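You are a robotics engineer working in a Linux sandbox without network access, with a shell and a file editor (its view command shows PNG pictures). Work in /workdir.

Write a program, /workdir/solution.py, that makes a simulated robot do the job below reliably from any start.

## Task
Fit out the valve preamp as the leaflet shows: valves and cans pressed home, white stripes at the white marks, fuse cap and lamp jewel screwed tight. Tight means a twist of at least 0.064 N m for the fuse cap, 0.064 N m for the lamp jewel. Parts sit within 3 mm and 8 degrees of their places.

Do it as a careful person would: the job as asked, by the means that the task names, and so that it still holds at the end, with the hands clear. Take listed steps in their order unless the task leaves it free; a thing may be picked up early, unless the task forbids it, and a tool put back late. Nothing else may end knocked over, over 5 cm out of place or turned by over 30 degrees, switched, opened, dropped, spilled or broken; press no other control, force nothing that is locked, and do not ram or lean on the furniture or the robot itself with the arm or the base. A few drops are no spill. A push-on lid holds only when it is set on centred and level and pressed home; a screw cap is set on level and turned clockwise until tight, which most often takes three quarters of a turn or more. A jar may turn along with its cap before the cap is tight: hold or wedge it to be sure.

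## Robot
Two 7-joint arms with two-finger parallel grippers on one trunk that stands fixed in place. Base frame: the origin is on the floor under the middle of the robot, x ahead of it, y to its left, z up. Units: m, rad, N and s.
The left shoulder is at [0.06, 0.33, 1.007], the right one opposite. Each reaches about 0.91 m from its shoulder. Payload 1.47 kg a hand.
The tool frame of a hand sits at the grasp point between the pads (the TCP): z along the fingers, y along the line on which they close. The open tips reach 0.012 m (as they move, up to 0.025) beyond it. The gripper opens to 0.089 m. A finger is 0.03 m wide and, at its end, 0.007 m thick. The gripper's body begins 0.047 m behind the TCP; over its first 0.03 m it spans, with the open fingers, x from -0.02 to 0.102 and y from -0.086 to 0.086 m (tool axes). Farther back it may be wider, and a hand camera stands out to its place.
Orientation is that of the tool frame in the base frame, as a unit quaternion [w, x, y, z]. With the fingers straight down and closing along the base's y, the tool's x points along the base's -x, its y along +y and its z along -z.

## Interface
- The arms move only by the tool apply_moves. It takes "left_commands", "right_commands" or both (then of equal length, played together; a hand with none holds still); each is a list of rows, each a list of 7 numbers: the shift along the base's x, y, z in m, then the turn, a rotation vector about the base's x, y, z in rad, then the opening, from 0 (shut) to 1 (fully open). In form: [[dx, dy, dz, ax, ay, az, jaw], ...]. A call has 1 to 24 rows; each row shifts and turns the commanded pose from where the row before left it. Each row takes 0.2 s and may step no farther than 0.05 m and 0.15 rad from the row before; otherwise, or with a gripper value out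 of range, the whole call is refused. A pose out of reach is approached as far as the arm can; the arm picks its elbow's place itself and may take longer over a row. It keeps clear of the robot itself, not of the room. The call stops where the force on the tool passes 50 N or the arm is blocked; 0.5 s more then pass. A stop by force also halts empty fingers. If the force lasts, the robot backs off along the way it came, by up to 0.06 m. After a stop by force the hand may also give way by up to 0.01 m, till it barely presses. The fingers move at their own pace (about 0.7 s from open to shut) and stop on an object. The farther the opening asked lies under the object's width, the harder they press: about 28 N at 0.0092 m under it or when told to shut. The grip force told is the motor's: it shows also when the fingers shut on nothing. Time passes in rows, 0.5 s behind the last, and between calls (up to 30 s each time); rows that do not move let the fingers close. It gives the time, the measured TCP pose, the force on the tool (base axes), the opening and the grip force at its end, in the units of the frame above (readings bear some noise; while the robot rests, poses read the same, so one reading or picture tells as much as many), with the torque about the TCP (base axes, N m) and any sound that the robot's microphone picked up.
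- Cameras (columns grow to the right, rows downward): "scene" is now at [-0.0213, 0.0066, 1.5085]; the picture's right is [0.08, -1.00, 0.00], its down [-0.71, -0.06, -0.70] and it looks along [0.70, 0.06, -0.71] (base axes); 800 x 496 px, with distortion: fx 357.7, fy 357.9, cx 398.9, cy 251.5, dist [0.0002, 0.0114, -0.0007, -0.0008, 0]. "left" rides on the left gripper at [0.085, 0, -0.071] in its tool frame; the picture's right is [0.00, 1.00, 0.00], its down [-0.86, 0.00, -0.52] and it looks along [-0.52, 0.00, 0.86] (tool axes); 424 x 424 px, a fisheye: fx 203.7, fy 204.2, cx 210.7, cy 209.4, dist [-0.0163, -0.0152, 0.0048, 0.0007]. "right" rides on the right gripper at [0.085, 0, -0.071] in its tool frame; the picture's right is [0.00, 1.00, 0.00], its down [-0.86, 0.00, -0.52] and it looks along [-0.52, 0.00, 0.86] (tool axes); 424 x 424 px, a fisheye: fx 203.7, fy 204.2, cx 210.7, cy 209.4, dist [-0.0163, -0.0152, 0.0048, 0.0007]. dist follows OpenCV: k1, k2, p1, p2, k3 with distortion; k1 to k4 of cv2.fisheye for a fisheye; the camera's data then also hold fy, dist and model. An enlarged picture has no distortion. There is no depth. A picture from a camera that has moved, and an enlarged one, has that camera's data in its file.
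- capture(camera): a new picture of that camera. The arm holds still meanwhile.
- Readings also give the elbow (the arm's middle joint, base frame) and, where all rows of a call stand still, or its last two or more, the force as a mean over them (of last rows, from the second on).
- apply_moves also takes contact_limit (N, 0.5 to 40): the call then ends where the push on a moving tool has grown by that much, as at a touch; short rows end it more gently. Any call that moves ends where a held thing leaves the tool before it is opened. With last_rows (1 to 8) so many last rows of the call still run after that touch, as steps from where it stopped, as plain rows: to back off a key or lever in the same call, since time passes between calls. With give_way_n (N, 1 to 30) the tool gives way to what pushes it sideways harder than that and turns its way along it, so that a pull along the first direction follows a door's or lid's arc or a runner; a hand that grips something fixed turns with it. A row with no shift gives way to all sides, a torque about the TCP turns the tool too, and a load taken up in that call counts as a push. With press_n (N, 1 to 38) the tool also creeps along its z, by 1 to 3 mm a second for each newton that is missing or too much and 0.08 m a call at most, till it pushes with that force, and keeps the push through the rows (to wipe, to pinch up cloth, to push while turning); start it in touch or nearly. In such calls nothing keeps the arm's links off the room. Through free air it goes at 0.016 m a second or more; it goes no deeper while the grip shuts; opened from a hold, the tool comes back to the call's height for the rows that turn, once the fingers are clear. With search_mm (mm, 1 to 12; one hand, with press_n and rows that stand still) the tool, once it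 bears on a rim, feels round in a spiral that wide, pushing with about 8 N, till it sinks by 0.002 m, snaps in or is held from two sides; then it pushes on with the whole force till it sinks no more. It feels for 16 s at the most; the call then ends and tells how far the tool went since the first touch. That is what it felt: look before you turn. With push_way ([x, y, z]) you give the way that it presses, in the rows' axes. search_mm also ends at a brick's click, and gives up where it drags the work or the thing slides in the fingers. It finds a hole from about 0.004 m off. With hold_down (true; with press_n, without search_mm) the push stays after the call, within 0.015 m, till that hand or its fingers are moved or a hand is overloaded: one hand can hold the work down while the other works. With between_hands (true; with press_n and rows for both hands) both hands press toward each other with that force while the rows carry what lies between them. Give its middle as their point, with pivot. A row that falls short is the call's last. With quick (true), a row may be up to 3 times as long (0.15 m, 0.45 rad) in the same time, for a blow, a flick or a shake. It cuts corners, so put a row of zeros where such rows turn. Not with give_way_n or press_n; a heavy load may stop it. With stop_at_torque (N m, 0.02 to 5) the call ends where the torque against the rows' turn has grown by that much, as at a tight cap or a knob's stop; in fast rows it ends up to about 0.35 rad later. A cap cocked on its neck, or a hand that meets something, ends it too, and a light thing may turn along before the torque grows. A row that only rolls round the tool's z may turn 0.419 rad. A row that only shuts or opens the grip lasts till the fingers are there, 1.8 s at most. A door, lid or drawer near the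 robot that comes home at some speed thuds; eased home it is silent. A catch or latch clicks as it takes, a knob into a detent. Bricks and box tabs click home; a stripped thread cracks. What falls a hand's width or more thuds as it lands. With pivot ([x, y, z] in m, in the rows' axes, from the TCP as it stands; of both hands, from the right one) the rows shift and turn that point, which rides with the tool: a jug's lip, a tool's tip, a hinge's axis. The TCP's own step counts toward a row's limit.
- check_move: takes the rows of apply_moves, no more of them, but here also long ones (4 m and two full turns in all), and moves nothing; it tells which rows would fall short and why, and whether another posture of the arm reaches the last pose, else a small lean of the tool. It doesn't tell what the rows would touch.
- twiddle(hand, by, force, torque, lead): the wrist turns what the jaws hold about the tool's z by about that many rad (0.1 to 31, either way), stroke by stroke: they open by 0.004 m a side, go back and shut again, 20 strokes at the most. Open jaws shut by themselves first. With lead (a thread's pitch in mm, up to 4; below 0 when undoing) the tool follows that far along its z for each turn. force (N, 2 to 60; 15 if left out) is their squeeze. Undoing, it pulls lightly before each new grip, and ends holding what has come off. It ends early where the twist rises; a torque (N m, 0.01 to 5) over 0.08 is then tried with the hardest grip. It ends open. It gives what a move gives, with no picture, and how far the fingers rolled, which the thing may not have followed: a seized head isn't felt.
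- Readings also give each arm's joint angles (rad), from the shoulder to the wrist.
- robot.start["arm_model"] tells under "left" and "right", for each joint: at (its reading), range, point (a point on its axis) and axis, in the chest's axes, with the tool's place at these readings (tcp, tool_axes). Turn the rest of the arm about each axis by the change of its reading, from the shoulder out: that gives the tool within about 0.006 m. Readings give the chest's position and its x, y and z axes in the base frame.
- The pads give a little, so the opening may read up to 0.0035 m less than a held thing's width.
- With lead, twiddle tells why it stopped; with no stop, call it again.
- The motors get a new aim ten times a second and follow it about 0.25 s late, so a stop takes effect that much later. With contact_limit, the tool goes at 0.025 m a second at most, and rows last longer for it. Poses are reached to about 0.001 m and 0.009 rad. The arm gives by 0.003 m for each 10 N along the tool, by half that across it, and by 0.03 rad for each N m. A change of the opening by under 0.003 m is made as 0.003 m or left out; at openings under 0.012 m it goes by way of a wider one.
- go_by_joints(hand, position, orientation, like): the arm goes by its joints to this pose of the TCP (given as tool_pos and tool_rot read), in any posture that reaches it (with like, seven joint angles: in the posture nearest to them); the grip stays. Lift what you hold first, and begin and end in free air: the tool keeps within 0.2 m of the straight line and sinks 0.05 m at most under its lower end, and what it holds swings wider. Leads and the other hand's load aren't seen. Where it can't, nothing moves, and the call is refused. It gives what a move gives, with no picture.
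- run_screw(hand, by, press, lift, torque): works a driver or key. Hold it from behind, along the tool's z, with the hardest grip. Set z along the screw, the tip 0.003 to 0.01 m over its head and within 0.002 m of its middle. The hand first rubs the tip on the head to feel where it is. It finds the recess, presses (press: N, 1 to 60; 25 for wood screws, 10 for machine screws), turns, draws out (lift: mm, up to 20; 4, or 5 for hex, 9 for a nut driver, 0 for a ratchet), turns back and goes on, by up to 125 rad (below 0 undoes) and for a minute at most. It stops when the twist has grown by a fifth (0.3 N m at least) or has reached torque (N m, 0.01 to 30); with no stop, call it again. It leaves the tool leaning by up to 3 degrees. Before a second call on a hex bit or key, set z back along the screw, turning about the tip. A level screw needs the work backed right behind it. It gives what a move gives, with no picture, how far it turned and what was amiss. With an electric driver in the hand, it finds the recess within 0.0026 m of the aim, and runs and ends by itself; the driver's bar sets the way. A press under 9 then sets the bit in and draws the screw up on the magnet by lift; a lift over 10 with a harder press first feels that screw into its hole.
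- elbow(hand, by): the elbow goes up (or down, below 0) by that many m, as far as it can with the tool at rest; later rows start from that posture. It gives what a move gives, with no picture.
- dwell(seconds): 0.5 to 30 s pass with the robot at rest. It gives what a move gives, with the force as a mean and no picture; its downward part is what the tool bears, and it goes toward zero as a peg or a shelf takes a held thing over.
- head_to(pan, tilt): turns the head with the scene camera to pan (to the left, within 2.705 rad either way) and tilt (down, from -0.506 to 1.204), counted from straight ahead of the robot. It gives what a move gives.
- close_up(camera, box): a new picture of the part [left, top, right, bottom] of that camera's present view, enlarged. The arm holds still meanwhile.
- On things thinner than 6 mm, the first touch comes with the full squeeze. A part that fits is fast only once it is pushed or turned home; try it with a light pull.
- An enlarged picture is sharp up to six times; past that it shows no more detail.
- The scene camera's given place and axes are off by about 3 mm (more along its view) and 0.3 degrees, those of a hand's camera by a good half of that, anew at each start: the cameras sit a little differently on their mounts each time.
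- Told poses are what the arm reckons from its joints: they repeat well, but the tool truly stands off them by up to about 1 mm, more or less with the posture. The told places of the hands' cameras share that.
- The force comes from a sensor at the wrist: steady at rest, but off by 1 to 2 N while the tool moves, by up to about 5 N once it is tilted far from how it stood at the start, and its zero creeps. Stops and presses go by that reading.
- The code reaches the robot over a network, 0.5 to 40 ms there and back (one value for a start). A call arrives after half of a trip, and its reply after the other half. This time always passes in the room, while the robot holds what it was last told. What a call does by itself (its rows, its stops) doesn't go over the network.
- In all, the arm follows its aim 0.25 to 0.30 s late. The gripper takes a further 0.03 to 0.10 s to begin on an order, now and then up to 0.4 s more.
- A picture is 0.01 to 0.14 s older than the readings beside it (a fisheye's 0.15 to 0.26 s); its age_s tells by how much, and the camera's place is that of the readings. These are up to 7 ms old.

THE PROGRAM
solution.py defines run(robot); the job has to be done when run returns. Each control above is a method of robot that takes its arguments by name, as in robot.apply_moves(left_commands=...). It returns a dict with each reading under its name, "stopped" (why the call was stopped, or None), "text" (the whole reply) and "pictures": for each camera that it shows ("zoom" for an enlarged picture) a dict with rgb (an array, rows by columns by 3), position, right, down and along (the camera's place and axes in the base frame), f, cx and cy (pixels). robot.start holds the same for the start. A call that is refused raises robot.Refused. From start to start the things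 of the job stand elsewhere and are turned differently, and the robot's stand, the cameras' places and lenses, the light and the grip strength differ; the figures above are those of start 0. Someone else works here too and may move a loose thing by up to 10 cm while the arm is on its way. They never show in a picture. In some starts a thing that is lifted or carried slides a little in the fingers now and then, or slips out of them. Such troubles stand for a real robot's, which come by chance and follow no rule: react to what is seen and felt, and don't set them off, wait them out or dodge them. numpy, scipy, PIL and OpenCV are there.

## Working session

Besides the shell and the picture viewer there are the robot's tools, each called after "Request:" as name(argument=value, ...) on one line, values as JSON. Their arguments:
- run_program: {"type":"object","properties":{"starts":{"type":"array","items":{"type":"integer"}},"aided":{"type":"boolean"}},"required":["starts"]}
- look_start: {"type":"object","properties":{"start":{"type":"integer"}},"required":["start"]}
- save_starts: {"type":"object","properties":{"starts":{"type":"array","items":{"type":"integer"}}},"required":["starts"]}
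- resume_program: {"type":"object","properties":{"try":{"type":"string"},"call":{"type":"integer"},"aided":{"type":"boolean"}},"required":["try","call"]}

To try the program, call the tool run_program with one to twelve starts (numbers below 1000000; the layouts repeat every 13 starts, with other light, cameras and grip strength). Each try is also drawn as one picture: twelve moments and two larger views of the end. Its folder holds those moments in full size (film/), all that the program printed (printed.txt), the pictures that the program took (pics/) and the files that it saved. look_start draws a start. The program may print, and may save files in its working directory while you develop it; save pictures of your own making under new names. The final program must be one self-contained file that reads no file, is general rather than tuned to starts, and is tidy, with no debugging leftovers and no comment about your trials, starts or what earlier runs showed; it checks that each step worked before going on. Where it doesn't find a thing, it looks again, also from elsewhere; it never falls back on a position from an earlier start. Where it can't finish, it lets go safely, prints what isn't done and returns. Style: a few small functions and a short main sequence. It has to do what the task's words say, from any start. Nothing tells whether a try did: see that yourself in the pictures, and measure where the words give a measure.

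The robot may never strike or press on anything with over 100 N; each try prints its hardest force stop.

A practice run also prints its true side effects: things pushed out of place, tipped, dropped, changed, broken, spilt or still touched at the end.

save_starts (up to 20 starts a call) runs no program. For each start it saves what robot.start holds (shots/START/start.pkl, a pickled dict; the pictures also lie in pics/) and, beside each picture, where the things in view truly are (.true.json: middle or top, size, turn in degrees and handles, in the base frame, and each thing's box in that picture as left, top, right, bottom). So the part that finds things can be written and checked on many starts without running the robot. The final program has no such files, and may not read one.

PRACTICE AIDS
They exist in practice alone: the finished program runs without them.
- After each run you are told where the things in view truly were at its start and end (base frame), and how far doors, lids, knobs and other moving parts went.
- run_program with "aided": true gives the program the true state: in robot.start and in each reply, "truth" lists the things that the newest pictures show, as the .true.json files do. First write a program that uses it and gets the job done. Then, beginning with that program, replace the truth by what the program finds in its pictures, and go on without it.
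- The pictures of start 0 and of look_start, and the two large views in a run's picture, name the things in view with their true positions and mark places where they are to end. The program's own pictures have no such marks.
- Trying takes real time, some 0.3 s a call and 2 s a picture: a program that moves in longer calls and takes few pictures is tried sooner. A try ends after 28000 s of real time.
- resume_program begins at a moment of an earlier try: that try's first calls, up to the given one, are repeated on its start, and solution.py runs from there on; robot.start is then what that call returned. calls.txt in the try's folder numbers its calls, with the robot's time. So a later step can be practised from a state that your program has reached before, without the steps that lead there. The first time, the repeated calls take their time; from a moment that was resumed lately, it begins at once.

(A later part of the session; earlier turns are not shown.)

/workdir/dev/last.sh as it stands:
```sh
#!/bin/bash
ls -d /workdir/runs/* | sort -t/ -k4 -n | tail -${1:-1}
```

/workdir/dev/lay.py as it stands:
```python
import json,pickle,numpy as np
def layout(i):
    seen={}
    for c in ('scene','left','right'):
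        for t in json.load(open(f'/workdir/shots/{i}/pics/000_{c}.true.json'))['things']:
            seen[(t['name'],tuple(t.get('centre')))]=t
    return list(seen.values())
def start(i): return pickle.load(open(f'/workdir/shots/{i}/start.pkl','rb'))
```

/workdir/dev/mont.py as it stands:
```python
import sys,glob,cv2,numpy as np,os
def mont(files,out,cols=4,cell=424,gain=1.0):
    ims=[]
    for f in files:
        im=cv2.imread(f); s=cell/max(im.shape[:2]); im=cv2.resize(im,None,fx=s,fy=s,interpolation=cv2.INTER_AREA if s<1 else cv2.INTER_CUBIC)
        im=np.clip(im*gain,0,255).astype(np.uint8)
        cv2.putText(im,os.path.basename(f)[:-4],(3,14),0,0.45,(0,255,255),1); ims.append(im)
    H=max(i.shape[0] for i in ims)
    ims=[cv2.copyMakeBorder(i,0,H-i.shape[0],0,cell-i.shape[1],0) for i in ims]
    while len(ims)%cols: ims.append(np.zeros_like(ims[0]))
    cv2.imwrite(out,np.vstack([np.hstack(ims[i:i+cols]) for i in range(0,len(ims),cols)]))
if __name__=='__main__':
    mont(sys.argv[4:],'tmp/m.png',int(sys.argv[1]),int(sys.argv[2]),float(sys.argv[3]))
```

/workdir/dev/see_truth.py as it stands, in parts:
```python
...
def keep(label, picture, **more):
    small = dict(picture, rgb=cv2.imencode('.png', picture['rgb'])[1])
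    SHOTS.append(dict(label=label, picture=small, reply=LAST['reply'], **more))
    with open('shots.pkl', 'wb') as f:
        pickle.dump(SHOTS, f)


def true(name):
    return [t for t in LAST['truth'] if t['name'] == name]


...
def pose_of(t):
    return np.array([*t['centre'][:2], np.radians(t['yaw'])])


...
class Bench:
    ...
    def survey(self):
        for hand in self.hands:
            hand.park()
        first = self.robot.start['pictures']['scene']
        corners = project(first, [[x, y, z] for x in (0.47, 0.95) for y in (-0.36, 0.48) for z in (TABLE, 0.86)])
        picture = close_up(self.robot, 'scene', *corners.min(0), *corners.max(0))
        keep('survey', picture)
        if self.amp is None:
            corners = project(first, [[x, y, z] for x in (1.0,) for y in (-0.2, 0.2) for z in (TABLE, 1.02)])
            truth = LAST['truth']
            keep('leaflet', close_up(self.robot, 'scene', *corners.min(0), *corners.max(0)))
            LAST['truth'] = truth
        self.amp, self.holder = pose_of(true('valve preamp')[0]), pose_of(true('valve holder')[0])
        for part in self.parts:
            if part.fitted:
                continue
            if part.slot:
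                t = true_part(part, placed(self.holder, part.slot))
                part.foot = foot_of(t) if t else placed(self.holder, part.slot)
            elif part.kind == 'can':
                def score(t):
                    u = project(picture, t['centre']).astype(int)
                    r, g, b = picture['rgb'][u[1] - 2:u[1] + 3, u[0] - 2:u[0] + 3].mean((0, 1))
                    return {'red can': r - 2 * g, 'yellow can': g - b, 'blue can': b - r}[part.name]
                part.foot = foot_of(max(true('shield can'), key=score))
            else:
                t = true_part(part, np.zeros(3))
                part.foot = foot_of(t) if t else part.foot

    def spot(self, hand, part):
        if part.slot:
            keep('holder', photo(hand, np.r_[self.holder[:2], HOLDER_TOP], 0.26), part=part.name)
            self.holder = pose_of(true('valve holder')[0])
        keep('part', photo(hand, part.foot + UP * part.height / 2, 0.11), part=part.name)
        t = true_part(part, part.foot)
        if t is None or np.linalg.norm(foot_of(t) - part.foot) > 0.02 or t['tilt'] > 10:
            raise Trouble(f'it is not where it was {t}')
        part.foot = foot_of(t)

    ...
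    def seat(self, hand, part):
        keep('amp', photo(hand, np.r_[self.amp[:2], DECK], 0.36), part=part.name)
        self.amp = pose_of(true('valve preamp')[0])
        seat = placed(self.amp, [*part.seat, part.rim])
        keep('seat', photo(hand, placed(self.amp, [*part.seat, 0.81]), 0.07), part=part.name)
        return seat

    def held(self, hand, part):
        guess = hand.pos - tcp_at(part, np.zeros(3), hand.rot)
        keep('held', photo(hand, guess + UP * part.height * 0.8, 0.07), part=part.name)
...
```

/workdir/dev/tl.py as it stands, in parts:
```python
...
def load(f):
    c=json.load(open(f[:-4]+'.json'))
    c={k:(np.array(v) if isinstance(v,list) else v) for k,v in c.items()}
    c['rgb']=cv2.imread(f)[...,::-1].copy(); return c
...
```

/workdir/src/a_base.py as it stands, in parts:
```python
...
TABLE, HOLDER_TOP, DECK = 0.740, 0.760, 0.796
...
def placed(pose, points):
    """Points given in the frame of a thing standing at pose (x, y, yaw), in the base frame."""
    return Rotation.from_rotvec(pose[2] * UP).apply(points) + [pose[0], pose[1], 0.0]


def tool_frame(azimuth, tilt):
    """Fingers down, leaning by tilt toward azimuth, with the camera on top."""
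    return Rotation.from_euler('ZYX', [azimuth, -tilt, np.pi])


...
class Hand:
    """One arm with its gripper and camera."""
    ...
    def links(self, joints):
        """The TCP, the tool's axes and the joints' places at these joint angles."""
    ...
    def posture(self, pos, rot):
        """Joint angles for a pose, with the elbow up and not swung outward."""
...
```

```bash
cd /workdir; ls runs/017_start0 runs/017_start0/pics; cat runs/017_start0/calls.txt; python3 dev/mont.py 2 800 1.0 runs/017_start0/pics/*zoom.png; python3 -c "
import pickle;S=pickle.load(open('runs/017_start0/shots.pkl','rb'))
for s in S: print(s['label'],[t['name'] for t in s['reply'].get('truth') or []], {k:v for k,v in s['picture'].items() if k!='rgb'})"
```

```text
runs/017_start0:
calls.txt
film
film.png
pics
printed.txt
shots.pkl
solution.py

runs/017_start0/pics:
000_left.json
000_left.png
000_right.json
000_right.png
000_scene.json
000_scene.png
006_zoom.json
006_zoom.png
007_zoom.json
007_zoom.png
1 2.3 s apply_moves
2 4.5 s apply_moves
3 5.7 s go_by_joints
4 7.0 s go_by_joints
5 7.0 s close_up
6 7.0 s close_up
survey ['valve preamp', 'fuse', 'output valve', 'rectifier valve', 'small valve', 'small valve', 'small valve', 'shield can', 'shield can', 'shield can', 'fuse cap', 'lamp jewel', 'door lever', 'door', 'tall block', 'short block'] {'position': array([-0.0215,  0.0066,  1.5085]), 'right': array([ 0.0809, -0.9967,  0.    ]), 'down': array([-0.7102, -0.0577, -0.7017]), 'along': array([ 0.6994,  0.0567, -0.7125]), 'f': 774.2, 'cx': 401.3, 'cy': 242.9, 'age_s': 0.019}
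leaflet ['valve preamp', 'output valve', 'rectifier valve', 'small valve', 'small valve', 'small valve', 'shield can', 'shield can', 'shield can', 'fuse cap', 'lamp jewel', 'door lever', 'door', 'tall block', 'short block', 'short block'] {'position': array([-0.0214,  0.0066,  1.5085]), 'right': array([ 0.0809, -0.9967,  0.    ]), 'down': array([-0.7102, -0.0576, -0.7016]), 'along': array([ 0.6993,  0.0567, -0.7125]), 'f': 2119.6, 'cx': 218.3, 'cy': 785.0, 'age_s': 0.026}
```

View /workdir/tmp/m.png

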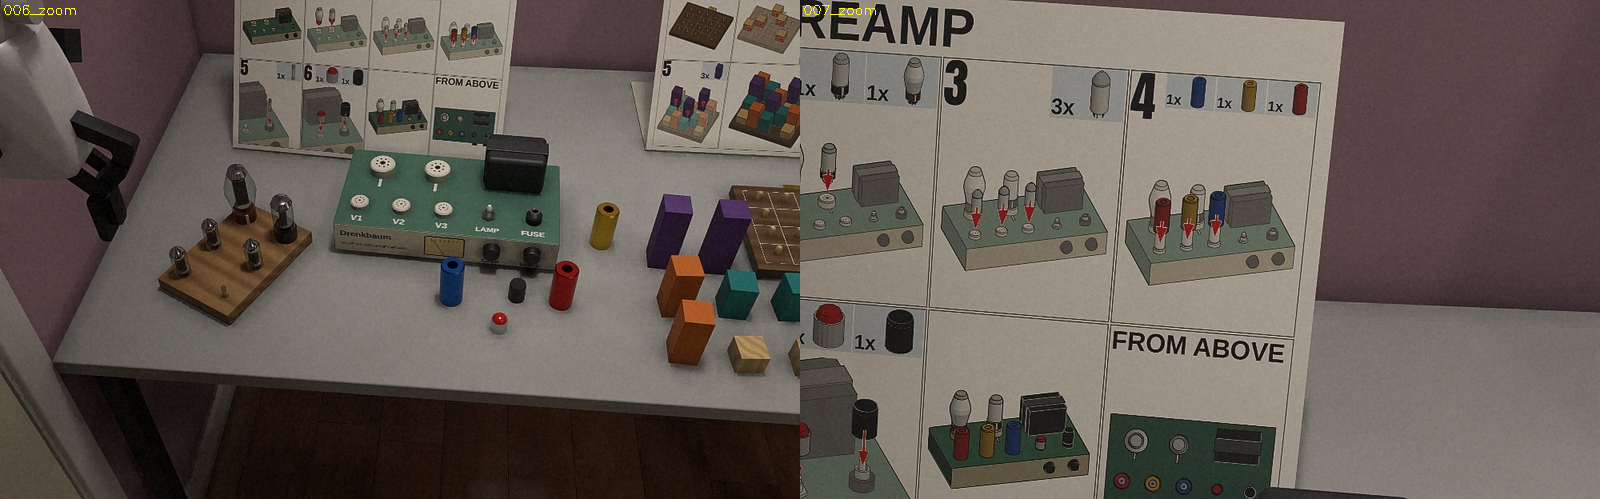

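```bash
cd /workdir; python3 - <<'EOF'
s=open('dev/see_truth.py').read()
s=s.replace("""        self.amp, self.holder = pose_of(true('valve preamp')[0]), pose_of(true('valve holder')[0])
""","""        self.amp = pose_of(true('valve preamp')[0])
        if true('valve holder'):
            self.holder = pose_of(true('valve holder')[0])
        elif self.holder is None:
            o = true('output valve')[0]; a = np.radians(o['yaw'] - 55)
            self.holder = np.r_[(o['centre'] - placed([0, 0, a], [-0.036, 0.062, 0]))[:2], a]
""")
s=s.replace("            self.holder = pose_of(true('valve holder')[0])\n        keep('part'","            self.holder = pose_of(true('valve holder')[0]) if true('valve holder') else self.holder\n        keep('part'")
s=s.replace("""        self.amp = pose_of(true('valve preamp')[0])
        seat =""","""        self.amp = pose_of(true('valve preamp')[0]) if true('valve preamp') else self.amp
        seat =""")
s=s.replace("[[x, y, z] for x in (1.0,) for y in (-0.2, 0.2) for z in (TABLE, 1.02)]","[[x, y, z] for x in (1.0,) for y in (-0.2, 0.3) for z in (TABLE, 1.02)]")
open('dev/see_truth.py','w').write(s)
EOF
cat > dev/mk.sh <<'EOF'
#!/bin/bash
cd /workdir; cat src/a_base.py dev/see_truth.py src/c_plan.py src/d_job.py > solution.py; python3 -c "import solution"; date
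EOF
chmod +x dev/mk.sh; dev/mk.sh
```

```text
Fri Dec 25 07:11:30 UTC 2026
```

Request:
run_program(starts=[0], aided=true)

```text
start 0: the program ran to its end; ended at 2107 s after 1929 calls; force stops 0; side effects: none; picture: runs/018_start0/film.png
truly, at the start (base frame, m): valve preamp middle [0.772, 0.011, 0.797], turned -93.0 degrees; output valve middle [0.744, 0.297, 0.799], turned -62.0 degrees; rectifier valve middle [0.712, 0.233, 0.789], turned -167.0 degrees; small valve middle [0.653, 0.263, 0.782], turned -117.0 degrees; small valve middle [0.685, 0.327, 0.782], turned -117.0 degrees; small valve middle [0.632, 0.354, 0.782], turned -117.0 degrees; shield can middle [0.641, -0.139, 0.772], turned -56.0 degrees; shield can middle [0.754, -0.201, 0.772], turned -79.0 degrees; shield can middle [0.636, 0.002, 0.772], turned -104.0 degrees; fuse cap middle [0.644, -0.083, 0.753], turned -116.0 degrees; lamp jewel middle [0.591, -0.06, 0.752], turned -52.0 degrees; door lever middle [0.339, 0.522, 1.021], turned to -0.0 degrees (shut 0.0, open 40.0); tall block middle [0.57, -0.282, 0.78], turned -94.0 degrees; door middle [0.05, 0.522, 0.999], turned to 0.0 degrees (shut 0.0, open 100.0); tall block middle [0.643, -0.282, 0.78], turned -87.0 degrees; valve holder middle [0.673, 0.293, 0.75], turned -117.0 degrees
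truly, at the end (base frame, m): valve preamp middle [0.76, 0.007, 0.797], turned -96.0 degrees; output valve middle [0.712, 0.284, 0.78], turned -106.0 degrees; rectifier valve middle [0.803, 0.025, 0.84], turned -101.0 degrees; small valve middle [0.653, 0.262, 0.782], turned -119.0 degrees; small valve middle [0.749, 0.399, 0.75], turned 50.0 degrees; small valve middle [0.733, 0.074, 0.827], turned -152.0 degrees; shield can middle [0.739, 0.13, 0.828], turned -19.0 degrees; shield can middle [0.733, 0.074, 0.828], turned -52.0 degrees; shield can middle [0.727, 0.017, 0.828], turned -81.0 degrees; fuse cap middle [0.714, -0.103, 0.82], turned -110.0 degrees; lamp jewel middle [0.721, -0.044, 0.812], turned -76.0 degrees; door lever middle [0.339, 0.522, 1.021], turned to -0.0 degrees (shut 0.0, open 40.0); door middle [0.05, 0.522, 0.999], turned to 0.0 degrees (shut 0.0, open 100.0); tall block middle [0.57, -0.282, 0.78], turned -94.0 degrees; short block middle [0.563, -0.356, 0.755], turned -86.0 degrees; short block middle [0.563, -0.428, 0.755], turned -91.0 degrees
truly, parts that move: door lever turns from 0 (shut) to 40 (open) degrees: -0 at the start, -0 to -0 on the way, -0 at the end; door turns from 0 (shut) to 100 (open) degrees: 0 at the start, 0 to 0 on the way, 0 at the end
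0.2 -0.1] M [0.1, -0.1, -0.07] w 0.0213 
   twist -0.060000000000000005
   turned 1211 stopped in row 3 (right hand): the torque grew by the amount asked; the commanded pose is now the measured one 1988.3 p [ 0.729  -0.1042  0.8432] F [-0.2 -0.2 -0.6] M [0.09, -0.19, -0.1] w 0.0213 
   twist -0.09000000000000001
   turned 1214 stopped in row 3 (right hand): the torque grew by the amount asked; the commanded pose is now the measured one 2000.0 p [ 0.729  -0.1044  0.8439] F [-0.7  0.5 -0.4] M [-0.01, -0.34, -0.07] w 0.0213 
   twist -0.08
   turned 1218 stopped in row 3 (right hand): the torque grew by the amount asked; the commanded pose is now the measured one 2011.6 p [ 0.7279 -0.1048  0.8428] F [-1.1 -1.2 -0.7] M [0.12, -0.11, -0.08] w 0.0213 
   twist -0.1
   turned 1220 stopped in row 3 (right hand): the torque grew by the amount asked; the commanded pose is now the measured one 2020.2 p [ 0.7291 -0.1043  0.8432] F [-0.8  0.3 -0.6] M [0.09, -0.15, -0.06] w 0.0213 
   twist -0.06999999999999999
   turned 1224 stopped in row 3 (right hand): the torque grew by the amount asked; the commanded pose is now the measured one 2029.2 p [ 0.7284 -0.1044  0.8434] F [ 0.2 -0.4 -0.4] M [0.08, -0.12, -0.07] w 0.0213 
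   twist -0.09000000000000001
   turned 1227 stopped in row 3 (right hand): the torque grew by the amount asked; the commanded pose is now the measured one 2042.3 p [ 0.7291 -0.1041  0.8433] F [-0.7 -0.4 -0.3] M [0.13, -0.08, -0.04] w 0.0213 
   twist -0.03
   turned 1231 stopped in row 3 (right hand): the torque grew by the amount asked; the commanded pose is now the measured one 2053.4 p [ 0.7286 -0.1044  0.8428] F [-0.6  0.   0.1] M [0.1, -0.08, -0.04] w 0.0213 
   twist -0.05
   turned 1233 stopped in row 3 (right hand): the torque grew by the amount asked; the commanded pose is now the measured one 2065.0 p [ 0.7288 -0.1047  0.8429] F [-0.9  0.  -0.7] M [0.11, -0.15, -0.05] w 0.0217 
   twist -0.05
TROUBLE fuse cap it does not get tight
   trouble 2075.2 p [ 0.7292 -0.1042  0.8427] F [ 1.1 -1.   2.6] M [0.1, -0.04, -0.05] w 0.0217 
   now [([0.732, -0.102, 0.82], 0)]
fuse cap right [30. -1. -1.] 2081.4
   take 2096.6 p [ 0.7324 -0.1019  0.8386] F [-0.7 -0.4 -0.1] M [0.05, -0.04, 0.0] w 0.0217 
TROUBLE fuse cap stopped in row 4 (right hand): the arm was blocked; the commanded pose is now the measured one
   trouble 2100.9 p [ 0.7165 -0.1024  0.8393] F [ -2.8  -1.9 -14.1] M [0.52, -0.21, -0.03] w 0.0217 
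   now [([0.714, -0.103, 0.82], 0)]
END 2107.4
```

```bash
cd /workdir; cat > dev/p.sh <<'EOF'
#!/bin/bash
d=${2:-$(/workdir/dev/last.sh)}; sed "s/; the commanded pose is now the measured one//; s/ (right hand)//; s/ (left hand)//; s/the torque grew by the amount asked/TORQUE/" $d/printed.txt | cut -c1-${1:-200}
EOF
dev/p.sh 170 | awk '/^     -?[0-9]/{printf "%s",substr($0,5); next}{print}' | sed 's/  */ /g' | head -90 | cut -c1-420
```

```text
rectifier left [ 35. -3. -22.] 5.5
 needed [ 74. -18.2222]
 take 32.1 p [0.712 0.2336 0.8071] F [-0.2 0.5 1.6] M [-0.05, 0.1, 0.01] w 0.0287 
 take 43.1 p [0.7126 0.2324 0.8078] F [ 0. 0.5 -0.4] M [-0.07, 0.0, -0.01] w 0.0283 
 take 54.2 p [0.7115 0.2337 0.8072] F [0.1 0.3 0.2] M [-0.04, 0.01, 0.0] w 0.0287 
 needed [-18. -18.2222]
 take 78.5 p [0.7103 0.2334 0.8067] F [-0.3 0.4 0.2] M [-0.03, 0.03, -0.07] w 0.0287 
 carried 84.2 p [0.7713 0.0485 0.9316] F [ 0.3 0.7 -0.7] M [-0.09, 0.04, -0.11] w 0.0283 
 held rectifier (array([ 0.1, 0.5, -0.9]), 0)
 over 94.7 p [0.8136 0.0294 0.8752] F [ 0.4 0.2 -0.5] M [-0.02, 0.07, -0.06] w 0.0283 
 18.6 [-0.1 0.3 -0.3] 16.2 [-0.2 0.2 -0.4] 15.0 [ 0.1 0.2 -0.2] 14.4 [-1.5 1.4 2.5] 14.5 [-2.7 3. 4.5] 14.0 [-0.7 1.3 5.7] 13.4 [-1.2 0.8 7.6] 9.9 [-0.8 1.1 7.3] 9.8 [0. 0.6 9.7] 9.5 [-0.5 0.2 11.5] 9.4 [ 0.2 0.1 13.3] 9.1 [-0.2 -0.5 15.4] 8.4 [-1.7 0. 18. ] 8.0 [-0.2 -0.8 19.7] 4.2 [ 4.9 -2.2 17.7] done rectifier (array([-0. , 1.2, 0. ]), 1, -5)
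output valve left [ 30. -3. -16.] 114.7
 needed [-31. -13.5622]
 take 134.7 p [0.7444 0.2966 0.8163] F [-0.1 0.8 2.2] M [-0.15, 0.02, 0.0] w 0.0437 
TROUBLE output valve it is not where it was {'name': 'output valve', 'centre': [0.696, 0.287, 0.78], 'size': [0.044, 0.044, 0.106], 'yaw': -96.0, 'tilt': 83, 'foot_top_z'
 trouble 146.4 p [0.6315 0.2974 0.8974] F [0.1 1. 0.3] M [-0.06, 0.1, -0.14] w 0.056 
 now [([0.696, 0.287, 0.78], 83)]
valve V3 left [ 30. 28. -25.] 152.6
TROUBLE valve V3 the fingers met something on their way down
 trouble 168.3 p [0.6525 0.2606 0.8044] F [0.4 0.7 0.2] M [-0.08, 0.09, -0.04] w 0.0329 
 now [([0.653, 0.262, 0.782], 0), ([0.749, 0.399, 0.75], 90), ([0.632, 0.354, 0.782], 0)]
valve V2 left [ 35. 12. -20.] 174.1
 take 187.9 p [0.63 0.3534 0.7941] F [0.1 0.8 0.2] M [-0.08, 0.08, -0.08] w 0.0206 
 carried 193.4 p [0.6969 0.091 0.9137] F [ 0.1 0.6 -0.4] M [-0.06, 0.03, -0.08] w 0.0206 
 held valve V2 (array([ 0.6, -0.3, 0.6]), 0)
 over 203.0 p [0.7389 0.0769 0.8487] F [-0.2 0.6 -0.4] M [-0.06, -0.02, -0.08] w 0.0206 
 12.0 [ 0.2 -0.7 0.6] 11.3 [-0.2 0.1 2.6] 10.5 [-0.9 0.3 4.4] 10.0 [-2. 1.2 7. ] 9.6 [-1.9 0.5 9. ] 9.3 [-0.9 0.7 10.5] 8.1 [-2.4 1.1 13.2] 7.6 [-1.8 0.5 15. ] 7.2 [-0.8 -0.2 17.3] 3.9 [ 3.2 -1.4 15.6] done valve V2 (array([0.7, 0.3, 0. ]), 0, -56)
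valve V1 left [ 30. 2. -21.] 217.9
TROUBLE valve V1 it is not where it was {'name': 'small valve', 'centre': [0.653, 0.262, 0.782], 'size': [0.021, 0.021, 0.058], 'yaw': -119.0, 'tilt': 0, 'foot_top_z': [0
 trouble 226.2 p [0.5907 0.3516 0.9043] F [ 0.5 0.3 -0.3] M [-0.02, 0.07, -0.05] w 0.0325 
 now [([0.653, 0.262, 0.782], 0), ([0.749, 0.399, 0.75], 90), ([0.742, 0.076, 0.827], 0)]
red can right [45. 13. 54.] 7.6
 take 247.7 p [ 0.6397 -0.1393 0.7887] F [ 0.1 -0.5 -0.2] M [0.04, 0.02, 0.06] w 0.0297 
 carried 253.5 p [0.7169 0.0958 0.9246] F [-0.2 -0.2 -0.4] M [0.02, -0.03, -0.01] w 0.0297 
 held red can (array([-0. , -0.9, 0.5]), 0)
 over 261.1 p [0.7431 0.1316 0.9078] F [-0.1 -0.2 -0.2] M [0.01, -0.01, 0.01] w 0.0297 
 64.9 [0.2 0. 0. ] 62.8 [0.4 0.1 0.3] 60.8 [ 0. 0.1 -0.2] 58.5 [-0.2 0. 0.3] 57.6 [-0.3 0.2 0. ] 55.0 [0. 0.1 0.1] 52.5 [-0.2 0.2 -0.2] 50.3 [-0.1 -0.2 -0.1] 48.4 [-0.1 -0.2 0.1] 47.1 [-0.5 0. -0.3] 44.8 [ 0.2 0. -0.2] 43.0 [-0.1 0.3 0.1] 41.0 [ 0.1 -0.2 0.2] 38.4 [0.2 0. 0. ] 36.5 [ 0.1 -0.4 -0.3] 34.5 [ 0.2 -0.1 -0.1] 33.3 [-0.2 0.2 -0.1] 30.6 [ 0.2 -0.1 0. ] 29.0 [-0.2 0. 0.1] 26.9 [0.1 0.1 0. ] 24.8 [0. 0. 0.2] 2
yellow can right [ 45. -19. 11.] 298.2
 take 316.8 p [ 0.7517 -0.1997 0.7887] F [-0.2 -0.4 -0.1] M [0.03, 0.01, 0.05] w 0.0304 
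 carried 322.4 p [0.6955 0.0646 0.927 ] F [-0.2 -0.8 0. ] M [0.05, 0.01, 0.07] w 0.0304 
 held yellow can (array([1.3, 0.2, 0.6]), 0)
 over 330.0 p [0.7377 0.0753 0.9075] F [-0.1 -0.3 -0.2] M [0.02, -0.01, 0.02] w 0.0304 
 64.6 [ 0.2 0.4 -0.1] 62.5 [-0.1 0.2 0.3] 61.6 [-0.1 0. 0. ] 59.2 [-0.2 -0.4 0.3] 57.2 [ 0. -0.3 0. ] 55.2 [-0.1 -0.1 0.3] 52.8 [-0.3 -0.2 0.3] 50.8 [ 0.2 -0.2 0.4] 48.5 [ 0. -0.1 0.1] 47.5 [0. 0.1 0.1] 45.3 [ 0.2 -0.1 0.1] 43.0 [ 0.1 -0.2 0.1] 40.9 [ 0.2 -0.1 0.2] 38.7 [0.3 0.1 0.1] 36.8 [ 0.1 -0.3 0. ] 34.5 [ 0.3 0. -0.2] 33.4 [ 0.1 -0.2 0. ] 31.0 [ 0.1 -0.4 0.2] 29.0 [ 0.5 -0.1 -0.1] 26.9 [0.1 0.2 0. ] 24.9 [ 0.1 
blue can right [30. 30. 57.] 369.5
 take 384.9 p [0.6343 0.0009 0.7897] F [ 0.4 -0.7 0. ] M [0.07, 0.06, 0.06] w 0.029 
 carried 389.4 p [ 0.7137 -0.0206 0.9225] F [-0.1 -0.6 -0.3] M [0.05, -0.02, 0.01] w 0.029 
 held blue can (array([0.7, 0.2, 0.5]), 1)
 over 398.5 p [0.7372 0.018 0.9085] F [-0.4 -0.5 -0.6] M [0.07, -0.07, -0.01] w 0.029 
 64.9 [0.2 0.1 0.2] 62.5 [0.2 0.1 0.6] 60.5 [0.3 0.4 0. ] 59.5 [0.2 0.2 0.3] 57.4 [0.5 0. 0.3] 55.3 [0.4 0.1 0.2] 53.3 [ 0. -0.1 0.6] 50.8 [0.4 0.1 0.5] 48.4 [0.3 0.4 0.5] 46.4 [-0.1 -0.3 0.2] 45.3 [-0.1 -0.2 0.4] 43.2 [ 0.2 -0.3 -0.2] 40.4 [0. 0.1 0.2] 38.5 [ 0.1 -0.1 0. ] 36.9 [ 0.1 -0.1 0.4] 35.4 [ 0.3 0.3 -0.3] 33.2 [0.3 0.1 0. ] 31.1 [ 0. -0.1 0.1] 29.0 [ 0.2 -0.1 0. ] 26.9 [0.1 0.2 0.2] 24.6 [0.1 0.1 0.2] 22.7 
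fuse right [40. 49. 9.] 434.6
 take 449.7 p [0.5965 0.2865 0.7914] F [-0.6 -0.6 -0.2] M [0.07, 0.0, 0.02] w 0.0059 
 carried 456.2 p [ 0.6834 -0.1126 0.925 ] F [ 0.1 -1.1 -0.2] M [0.09, 0.02, 0.08] w 0.0059 
 held fuse (array([ 0.2, 0.1, -0.2]), 0)
 over 465.8 p [ 0.7276 -0.1032 0.8649] F [ 0. -0.7 -0.2] M [0.07, 0.01, 0.07] w 0.0059 
 16.7 [ 0. 0.1 -0.1] 14.9 [0. 0.2 0.1] 12.9 [0.3 0.2 0.4] 12.0 [-0.6 0.9 1.7] 8.2 [-0.4 0.8 0.5] 7.4 [0. 0.5 0.3] 4.9 [0.1 0.2 0.1] 2.7 [-0.1 0.4 -0.1] 0.5 [-0.1 0.2 0. ] -0.6 [ 0. 0.3 -0.1] fuse 473.1 p [ 0.7273 -0.1024 0.8456] F [ 0. -0.4 -0.3] M [0.04, 0.01, 0.04] w 0.0059 
 done fuse (array([-0. , 0.1, 0. ]), 0, -64)
lamp jewel right [40. 32. 8.] 476.3
 take 492.8 p [ 0.5875 -0.063 0.7719] F [-0.2 -0.5 -0.3] M [0.04, -0.03, 0.02] w 0.0206 
 carried 497.5 p [ 0.6855 -0.0484 0.9106] F [-0.2 -0.2 0. ] M [0.01, 0.03, 0.03] w 0.0206 
 held lamp jewel (array([ 0.3, -0.3, 0.8]), 0)
 over 506.4 p [ 0.73 -0.0428 0.852 ] F [-0.2 -0.6 -0.3] M [0.05, -0.01, 0.06] w 0.0206 
 23.0 [ 0. -0.2 0. ] 21.1 [-0.1 -0.1 -0.1] 18.6 [-0.1 0. -0.2] 16.5 [0.2 0.3 0.3] 15.4 [0.4 0.2 0.3] 13.6 [ 0.1 -0.2 0.3] 11.5 [0.4 0.6 0.2] 9.0 [ 0. 0.4 -0.4] 9.0 [-1. -0.5 2.5] 9.0 [-2.5 -1. 4.6] set 513.7 p [ 0.7301 -0.0421 0.8357] F [-2.7 -1.6 4.3] M [0.06, 0.05, 0.07] w 0.0206 
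 turned 10 None 516.6 p [ 0.7299 -0.0411 0.8356] F [-3.3 -1.1 5.1] M [-0.01, 0.04, 0.05] w 0.0206 
 turned 60 None 531.0 p [ 0.7309 -0.0413 0.8355] F [-1.4 -0.5 3. ] M [0.12, 0.07, 0.12] w 0.0206 
 turned 110 None 544.0 p [ 0.73 -0.0411 0.8353] F [-1.5 -1.6 3. ] M [0.21, 0.0, 0.06] w 0.0199 
 turned 161 None 557.1 p [ 0.7299 -0.0415 0.8354] F [-1.3 -1.1 3. ] M [0.03, 0.07, 0.07] w 0.0206 
 turned 211 None 570.4 p [ 0.7299 -0.0413 0.8357] F [-0.8 -1.8 2.3] M [-0.13, 0.04, 0.09] w 0.0203 
 turned 260 None 581.9 p [ 0.7305 -0.0413 0.8354] F [ 2.4 -2. 2.5] M [0.05, -0.08, 0.07] w 0.0203 
 turned 310 None 596.5 p [ 0.7301 -0.0412 0.835 ] F [ 0. -1.8 2.4] M [0.08, 0.01, 0.1] w 0.0206 
 turned 360 None 611.7 p [ 0.7302 -0.0411 0.835 ] F [-0.6 -1.4 2.8] M [0.02, 0.03, 0.05] w 0.0199 
 turned 409 None 627.1 p [ 0.7297 -0.0414 0.8351] F [-0.1 -2.5 3.2] M [0.07, -0.02, 0.09] w 0.0206 
 turned 459 None 641.1 p [ 0.729 -0.0411 0.836 ] F [-1. -2.8 2.4] M [0.09, -0.06, 0.09] w 0.0203 
 turned 508 None 654.1 p [ 0.7306 -0.0414 0.8358] F [ 1.4 -1.8 3.2] M [0.08, -0.12, 0.05] w 0.0203 
 turned 559 None 668.7 p [ 0.7296 -0.0414 0.8346] F [-0.1 -0.9 2.3] M [0.06, 0.01, 0.08] w 0.0206 
 turned 609 None 684.0 p [ 0.7298 -0.0411 0.8359] F [ 2. -1.7 2.3] M [0.0, -0.07, 0.11] w 0.0199 
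 turned 658 None 697.9 p [ 0.7299 -0.0412 0.8358] F [-1.2 -1.1 2.5] M [0.0, -0.01, 0.09] w 0.0206 
 turned 708 None 711.9 p [ 0.7299 -0.0413 0.8348] F [-0.4 -2.3 3. ] M [0.13, -0.02, 0.12] w 0.0206 
 turned 757 None 725.9 p [ 0.7302 -0.0415 0.8352] F [-0.3 -2. 2.6] M [0.19, 0.03, 0.07] w 0.0199 
 turned 808 None 739.9 p [ 0.73 -0.0413 0.8357] F [-0.9 -0.5 3. ] M [0.03, 0.02, 0.08] w 0.0206 
 turned 857 None 751.6 p [ 0.7302 -0.0412 0.8353] F [-0.1 -1.5 3.7] M [0.03, -0.04, 0.12] w 0.0199 
 turned 907 None 767.0 p [ 0.7299 -0.0413 0.8356] F [-1.4 0.3 2.1] M [0.03, -0.02, 0.06] w 0.0206 
 turned 957 None 779.4 p [ 0.7301 -0.0412 0.8354] F [-1.3 -0.9 2.4] M [0.18, -0.01, 0.1] w 0.0206 
 turned 1007 None 793.3 p [ 0.7306 -0.0411 0.8346] F [-0.4 -3.1 2.2] M [0.07, -0.04, 0.05] w 0.0199 
 turned 1056 None 807.2 p [ 0.7303 -0.0414 0.8354] F [-1.8 -0.9 2.8] M [0.0, -0.02, 0.02] w 0.0206 
 turned 1078 stopped in row 9: TORQUE 819.5 p [ 0.7317 -0.043 0.8358] F [ 1.2 -0.3 -0.1] M [0.17, -0.1, 0.07] w 0.0203 
 twist -0.009999999999999995
 turned 1092 stopped in row 6: TORQUE 832.8 p [ 0.7318 -0.0438 0.8363] F [-0.2 -0.5 -0.2] M [0.07, -0.07, -0.03] w 0.0199 
 twist -0.03
 turned 1105 stopped in row 6: TORQUE 845.7 p [ 0.7318 -0.0436 0.8352] F [-0.1 -0.6 0. ] M [0.14, -0.06, -0.02] w 0.0199 
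 twist -0.06
```

View /workdir/runs/018_start0/film.png

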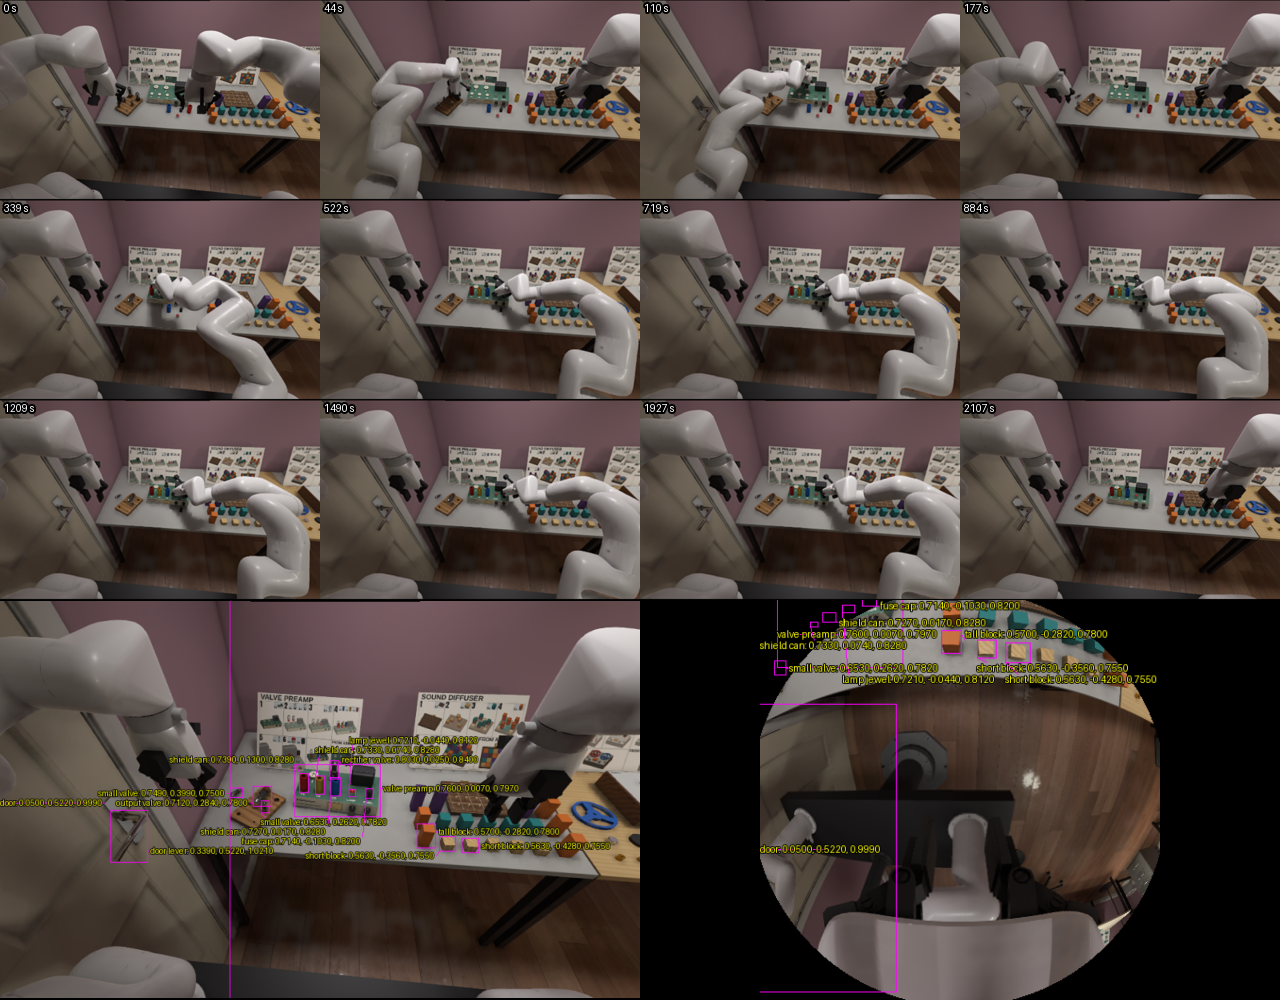

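```bash
cd /workdir; python3 - <<'EOF'
import sys,pickle; sys.path.insert(0,'dev')
from lay import *
exec(open('src/a_base.py').read())
np.set_printoptions(precision=4,suppress=True,linewidth=200)
S=pickle.load(open('runs/018_start0/shots.pkl','rb'))
for s in S[:22]:
    r=s['reply']; T=r.get('truth') or []
    q=Rotation.from_quat(np.roll(r['left_tool_rot'],-1)).as_euler('ZYX',degrees=True) if 'left_tool_rot' in r else None
    print(s['label'],s.get('part'),r.get('clock'),q,[(t['name'][:4],t['centre'],t['yaw'],t['tilt']) for t in T if t['name'] in('rectifier valve','output valve')])
class Rb: start=start(0)
h=Hand(Rb,'left')
for a0 in (-0.5,0,0.5,1):
    qa=h.posture(np.array([0.744,0.297,0.891]),tool_frame(a0,0)); qb=h.posture(np.array([0.632,0.297,0.897]),tool_frame(0,np.radians(55)))
    print(np.array([h.links(qa+(qb-qa)*t)[0] for t in np.linspace(0,1,6)]).T[[0,2]])
print(list(S[3]['reply']))
EOF
awk 'NR>40&&NR<110{printf "%s %s %s; ",$1,$2,substr($4,1,5)}' runs/018_start0/calls.txt
```

```text
survey None None None [('outp', [0.744, 0.297, 0.799], -62.0, 0), ('rect', [0.712, 0.233, 0.789], -167.0, 0)]
leaflet None None None [('outp', [0.744, 0.297, 0.799], -62.0, 0), ('rect', [0.712, 0.233, 0.789], -167.0, 0)]
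holder rectifier None None [('outp', [0.744, 0.297, 0.799], -62.0, 0), ('rect', [0.712, 0.233, 0.789], -167.0, 0)]
part rectifier None None [('outp', [0.744, 0.297, 0.799], -62.0, 0), ('rect', [0.712, 0.233, 0.789], -167.0, 0)]
stripe rectifier None None [('outp', [0.744, 0.297, 0.799], -62.0, 0), ('rect', [0.712, 0.233, 0.789], -167.0, 0)]
holder rectifier None None [('outp', [0.744, 0.297, 0.799], -62.0, 0), ('rect', [0.712, 0.233, 0.789], -75.0, 0)]
part rectifier None None [('outp', [0.744, 0.297, 0.799], -62.0, 0), ('rect', [0.712, 0.233, 0.789], -75.0, 0)]
stripe rectifier None None [('outp', [0.744, 0.297, 0.799], -62.0, 0), ('rect', [0.712, 0.233, 0.789], -75.0, 0)]
holder rectifier None None [('outp', [0.744, 0.297, 0.799], -62.0, 0), ('rect', [0.712, 0.233, 0.789], -75.0, 0)]
part rectifier None None [('outp', [0.744, 0.297, 0.799], -62.0, 0), ('rect', [0.712, 0.233, 0.789], -75.0, 0)]
amp rectifier None None [('outp', [0.744, 0.297, 0.799], -62.0, 0), ('rect', [0.773, 0.047, 0.913], -98.0, 0)]
seat rectifier None None [('outp', [0.744, 0.297, 0.799], -62.0, 0), ('rect', [0.773, 0.047, 0.913], -98.0, 0)]
held rectifier None None [('outp', [0.744, 0.297, 0.799], -62.0, 0), ('rect', [0.773, 0.047, 0.913], -98.0, 0)]
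done rectifier None None [('outp', [0.744, 0.297, 0.799], -62.0, 0), ('rect', [0.815, 0.031, 0.84], -98.0, 1)]
holder output valve None None [('outp', [0.744, 0.297, 0.799], -62.0, 0), ('rect', [0.815, 0.031, 0.84], -98.0, 1)]
part output valve None None [('outp', [0.744, 0.297, 0.799], -62.0, 0), ('rect', [0.815, 0.031, 0.84], -98.0, 1)]
stripe output valve None None [('outp', [0.744, 0.297, 0.799], -62.0, 0), ('rect', [0.815, 0.031, 0.84], -98.0, 1)]
holder output valve None None [('outp', [0.696, 0.287, 0.78], -96.0, 83), ('rect', [0.815, 0.031, 0.84], -98.0, 1)]
part output valve None None [('outp', [0.696, 0.287, 0.78], -96.0, 83), ('rect', [0.815, 0.031, 0.84], -98.0, 1)]
trouble output valve None None [('outp', [0.696, 0.287, 0.78], -96.0, 83), ('rect', [0.815, 0.031, 0.84], -98.0, 1)]
survey None None None [('outp', [0.696, 0.287, 0.78], -96.0, 83), ('rect', [0.815, 0.031, 0.84], -98.0, 1)]
holder valve V3 None None [('outp', [0.696, 0.287, 0.78], -96.0, 83), ('rect', [0.815, 0.031, 0.84], -98.0, 1)]
[[0.744  0.7608 0.7581 0.7356 0.6933 0.632 ]
 [0.891  0.8727 0.8635 0.8643 0.8754 0.897 ]]
[[0.744  0.7608 0.7582 0.7357 0.6934 0.632 ]
 [0.891  0.8727 0.8636 0.8643 0.8754 0.897 ]]
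[[0.744  0.7609 0.7582 0.7357 0.6934 0.632 ]
 [0.891  0.8727 0.8636 0.8643 0.8754 0.897 ]]
[[0.744  0.7609 0.7583 0.7357 0.6934 0.632 ]
 [0.891  0.8727 0.8636 0.8643 0.8754 0.897 ]]
['stopped', '4.17 times; it has an f, cx and cy of its own', 'truth']
41 46.1 apply; 42 47.0 apply; 43 47.7 apply; 44 49.3 apply; 45 50.0 apply; 46 50.7 apply; 47 51.5 apply; 48 52.2 apply; 49 52.9 apply; 50 54.2 apply; 51 55.0 apply; 52 56.5 apply; 53 57.2 apply; 54 58.2 apply; 55 58.9 apply; 56 60.4 apply; 57 61.3 apply; 58 64.1 go_by; 59 65.0 apply; 60 65.0 close; 61 66.0 apply; 62 66.0 close; 63 66.9 apply; 64 66.9 close; 65 68.4 go_by; 66 69.4 apply; 67 69.4 close; 68 70.3 apply; 69 70.3 close; 70 71.1 apply; 71 72.2 apply; 72 75.6 apply; 73 76.3 apply; 74 77.0 apply; 75 78.5 apply; 76 79.6 apply; 77 81.4 apply; 78 82.4 go_by; 79 84.2 go_by; 80 86.0 apply; 81 86.0 close; 82 86.9 apply; 83 86.9 close; 84 87.9 apply; 85 87.9 close; 86 89.2 apply; 87 90.5 apply; 88 91.2 apply; 89 91.9 apply; 90 92.6 apply; 91 93.4 apply; 92 94.7 apply; 93 95.4 apply; 94 96.2 apply; 95 96.9 apply; 96 97.6 apply; 97 98.4 apply; 98 99.1 apply; 99 99.8 apply; 100 100.5 apply; 101 101.3 apply; 102 102.0 apply; 103 102.8 apply; 104 103.5 apply; 105 104.2 apply; 106 104.9 apply; 107 105.7 apply; 108 106.4 apply; 109 107.1 apply; 
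```

```bash
cd /workdir; awk '$2>515&&$2<585{printf "%.1f ",$2-p} {p=$2}' runs/018_start0/calls.txt; echo; dev/p.sh 150 | awk '/^     -?[0-9]/{printf "%s",substr($0,5); next}{print}' | sed 's/  */ /g' | sed -n '/^fuse cap/,$p' | grep -v twist | head -24 | cut -c1-500;  dev/p.sh 150 | grep -B14 'done blue' | tr -d '\n' | sed 's/  */ /g'; echo; dev/p.sh | grep -E 'done|crack|heard'; python3 dev/mont.py 3 530 1.3 runs/018_start0/film/*{05,06,09}*.png; ls runs/018_start0/film
```

```text
1.8 1.3 0.7 2.3 0.8 0.8 0.7 0.8 0.9 0.8 3.5 1.8 0.9 0.7 2.3 0.8 0.7 0.7 1.0 0.7 3.5 1.7 1.0 0.7 2.3 0.7 0.8 0.7 0.9 0.8 3.5 1.7 0.9 0.8 2.3 0.7 0.7 0.7 1.2 0.7 3.5 1.8 0.9 0.7 3.0 0.9 0.7 3.5 1.8 1.7 0.7 
fuse cap right [40. -2. -1.] 1308.3
 take 1321.9 p [ 0.6394 -0.0828 0.7724] F [-0.3 -0.7 -0.3] M [0.07, -0.03, 0.07] w 0.0217 
 carried 1325.7 p [ 0.6818 -0.1007 0.8757] F [-0.4 -0.8 -0.3] M [0.08, -0.02, 0.07] w 0.0217 
 held fuse cap (array([ 0.3, 0.2, -0.3]), 0)
 over 1333.9 p [ 0.7271 -0.1023 0.8639] F [-0.3 -0.9 -0.4] M [0.09, -0.03, 0.09] w 0.0217 
 27.1 [-0.2 0.2 -0.1] 24.5 [-0.3 0.2 -0.1] 23.4 [-0.1 0.6 -0.1] 20.8 [-0.1 0.6 -0.2] 18.6 [-0.1 0. 0.4] 16.6 [0.1 0.2 0.1] 14.5 [0. 0.2 0. ] 13.5 [-0.1 0.2 0.2] 11.1 [-0.1 0.1 0.6] 8.5 [ 2. 0.1 -0.8] 8.4 [-1.3 -0.8 3.4] 8.4 [-1.7 -1.1 4.7] set 1342.7 p [ 0.7275 -0.1016 0.8432] F [-2. -2. 4.3] M [0.04, 0.1, 0.08] w 0.0217 
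 turned 40 None 1347.4 p [ 0.7287 -0.0988 0.843 ] F [-2.3 -1.3 3.5] M [0.0, -0.2, 0.05] w 0.0217 
 turned 120 None 1364.2 p [ 0.7292 -0.099 0.8428] F [ 1.6 -1.5 2.5] M [-0.18, -0.01, 0.06] w 0.0217 
 turned 200 None 1380.6 p [ 0.7283 -0.0985 0.8431] F [-1.4 -1.1 2.8] M [0.03, 0.05, 0.05] w 0.022 
 turned 281 None 1398.4 p [ 0.7289 -0.0987 0.8425] F [-2.1 -1. 2.7] M [0.09, 0.0, 0.08] w 0.0217 
 turned 362 None 1416.2 p [ 0.7287 -0.0987 0.8432] F [-0.3 -2.9 3.6] M [0.06, -0.01, 0.04] w 0.0217 
 turned 442 None 1433.2 p [ 0.7287 -0.0991 0.843 ] F [-0.8 -1.3 2.2] M [0.14, -0.11, 0.08] w 0.0217 
 turned 521 None 1449.4 p [ 0.7289 -0.0988 0.843 ] F [-0.8 -2.7 2.5] M [0.12, 0.0, 0.08] w 0.022 
 turned 601 None 1465.7 p [ 0.7297 -0.0994 0.8429] F [-0.9 -2.7 2.8] M [-0.1, 0.01, 0.06] w 0.022 
 turned 681 None 1482.1 p [ 0.729 -0.0989 0.8432] F [-0.8 -1. 3. ] M [0.15, 0.08, 0.1] w 0.0213 
 turned 762 None 1499.1 p [ 0.7293 -0.0993 0.8429] F [-2. -2.3 2.2] M [0.03, -0.04, 0.09] w 0.0217 
 turned 842 None 1515.5 p [ 0.7286 -0.0987 0.8432] F [-2. -1.4 3.1] M [0.11, -0.01, 0.08] w 0.0217 
 turned 921 None 1531.6 p [ 0.7285 -0.0986 0.8425] F [-0.1 -1.1 2.5] M [0.12, -0.04, 0.11] w 0.022 
 turned 1002 None 1549.0 p [ 0.7285 -0.0988 0.843 ] F [-1. -3. 3.1] M [0.04, -0.05, 0.12] w 0.0217 
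 turned 1083 stopped in row 24: TORQUE 1567.2 p [ 0.7288 -0.0988 0.8425] F [-1. -1.1 -0.3] M [0.07, -0.09, 0.14] w 0.0217 
 turned 1085 stopped in row 2: TORQUE 1578.7 p [ 0.7288 -0.1046 0.8422] F [-0.1 -0.3 -0.3] M [0.13, -0.03, -0.03] w 0.0217 
 turned 1087 stopped in row 3: TORQUE 1590.1 p [ 0.7295 -0.1039 0.8435] F [-0.4 -0.2 -0.5] M [0.1, -0.15, -0.03] w 0.0217 
 turned 1089 stopped in row 3: TORQUE 1601.7 p [ 0.729 -0.1042 0.8428] F [-0.6 -0.2 -0.4] M [0.14, -0.15, -0.06] w 0.0217 
 turned 1093 stopped in row 3: TORQUE 1613.2 p [ 0.7283 -0.1048 0.843 ] F [-1.8 -0.1 -0.4] M [0.09, -0.03, -0.1] w 0.0213 
 16.8 [ 0.2 -0.2 0.5] 14.8 [ 0.1 -0.3 0.2] 12.8 [-0.2 -0.1 0.1] 10.6 [ 0.1 -0.3 0.4] 9.6 [ 0.3 -0.3 -0.1] 7.3 [0.4 1.6 1.1] 5.9 [1.2 2.8 1.1] 4.3 [-1.4 0.9 2.2] 4.3 [-1.7 0.5 4.5] 4.2 [-3.3 -0.1 8.1] 3.9 [-1.7 0.2 9.5] 3.8 [-3.3 -0.6 13.1] 3.6 [-0.7 -0.5 15.1] 2.9 [ 0.7 0.7 16.4] done blue can (array([0.6, 0.2, 0. ]), 0, 15)
   done rectifier (array([-0. ,  1.2,  0. ]), 1, -5)
   done valve V2 (array([0.7, 0.3, 0. ]), 0, -56)
   done red can (array([0.7, 0.4, 0. ]), 0, 77)
   done yellow can (array([0.7, 0.3, 0. ]), 0, 44)
   done blue can (array([0.6, 0.2, 0. ]), 0, 15)
   done fuse (array([-0. ,  0.1,  0. ]), 0, -64)
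00_0s.png
01_44s.png
02_110s.png
03_177s.png
04_339s.png
05_522s.png
06_719s.png
07_884s.png
08_1209s.png
09_1490s.png
10_1927s.png
11_2107s.png
```

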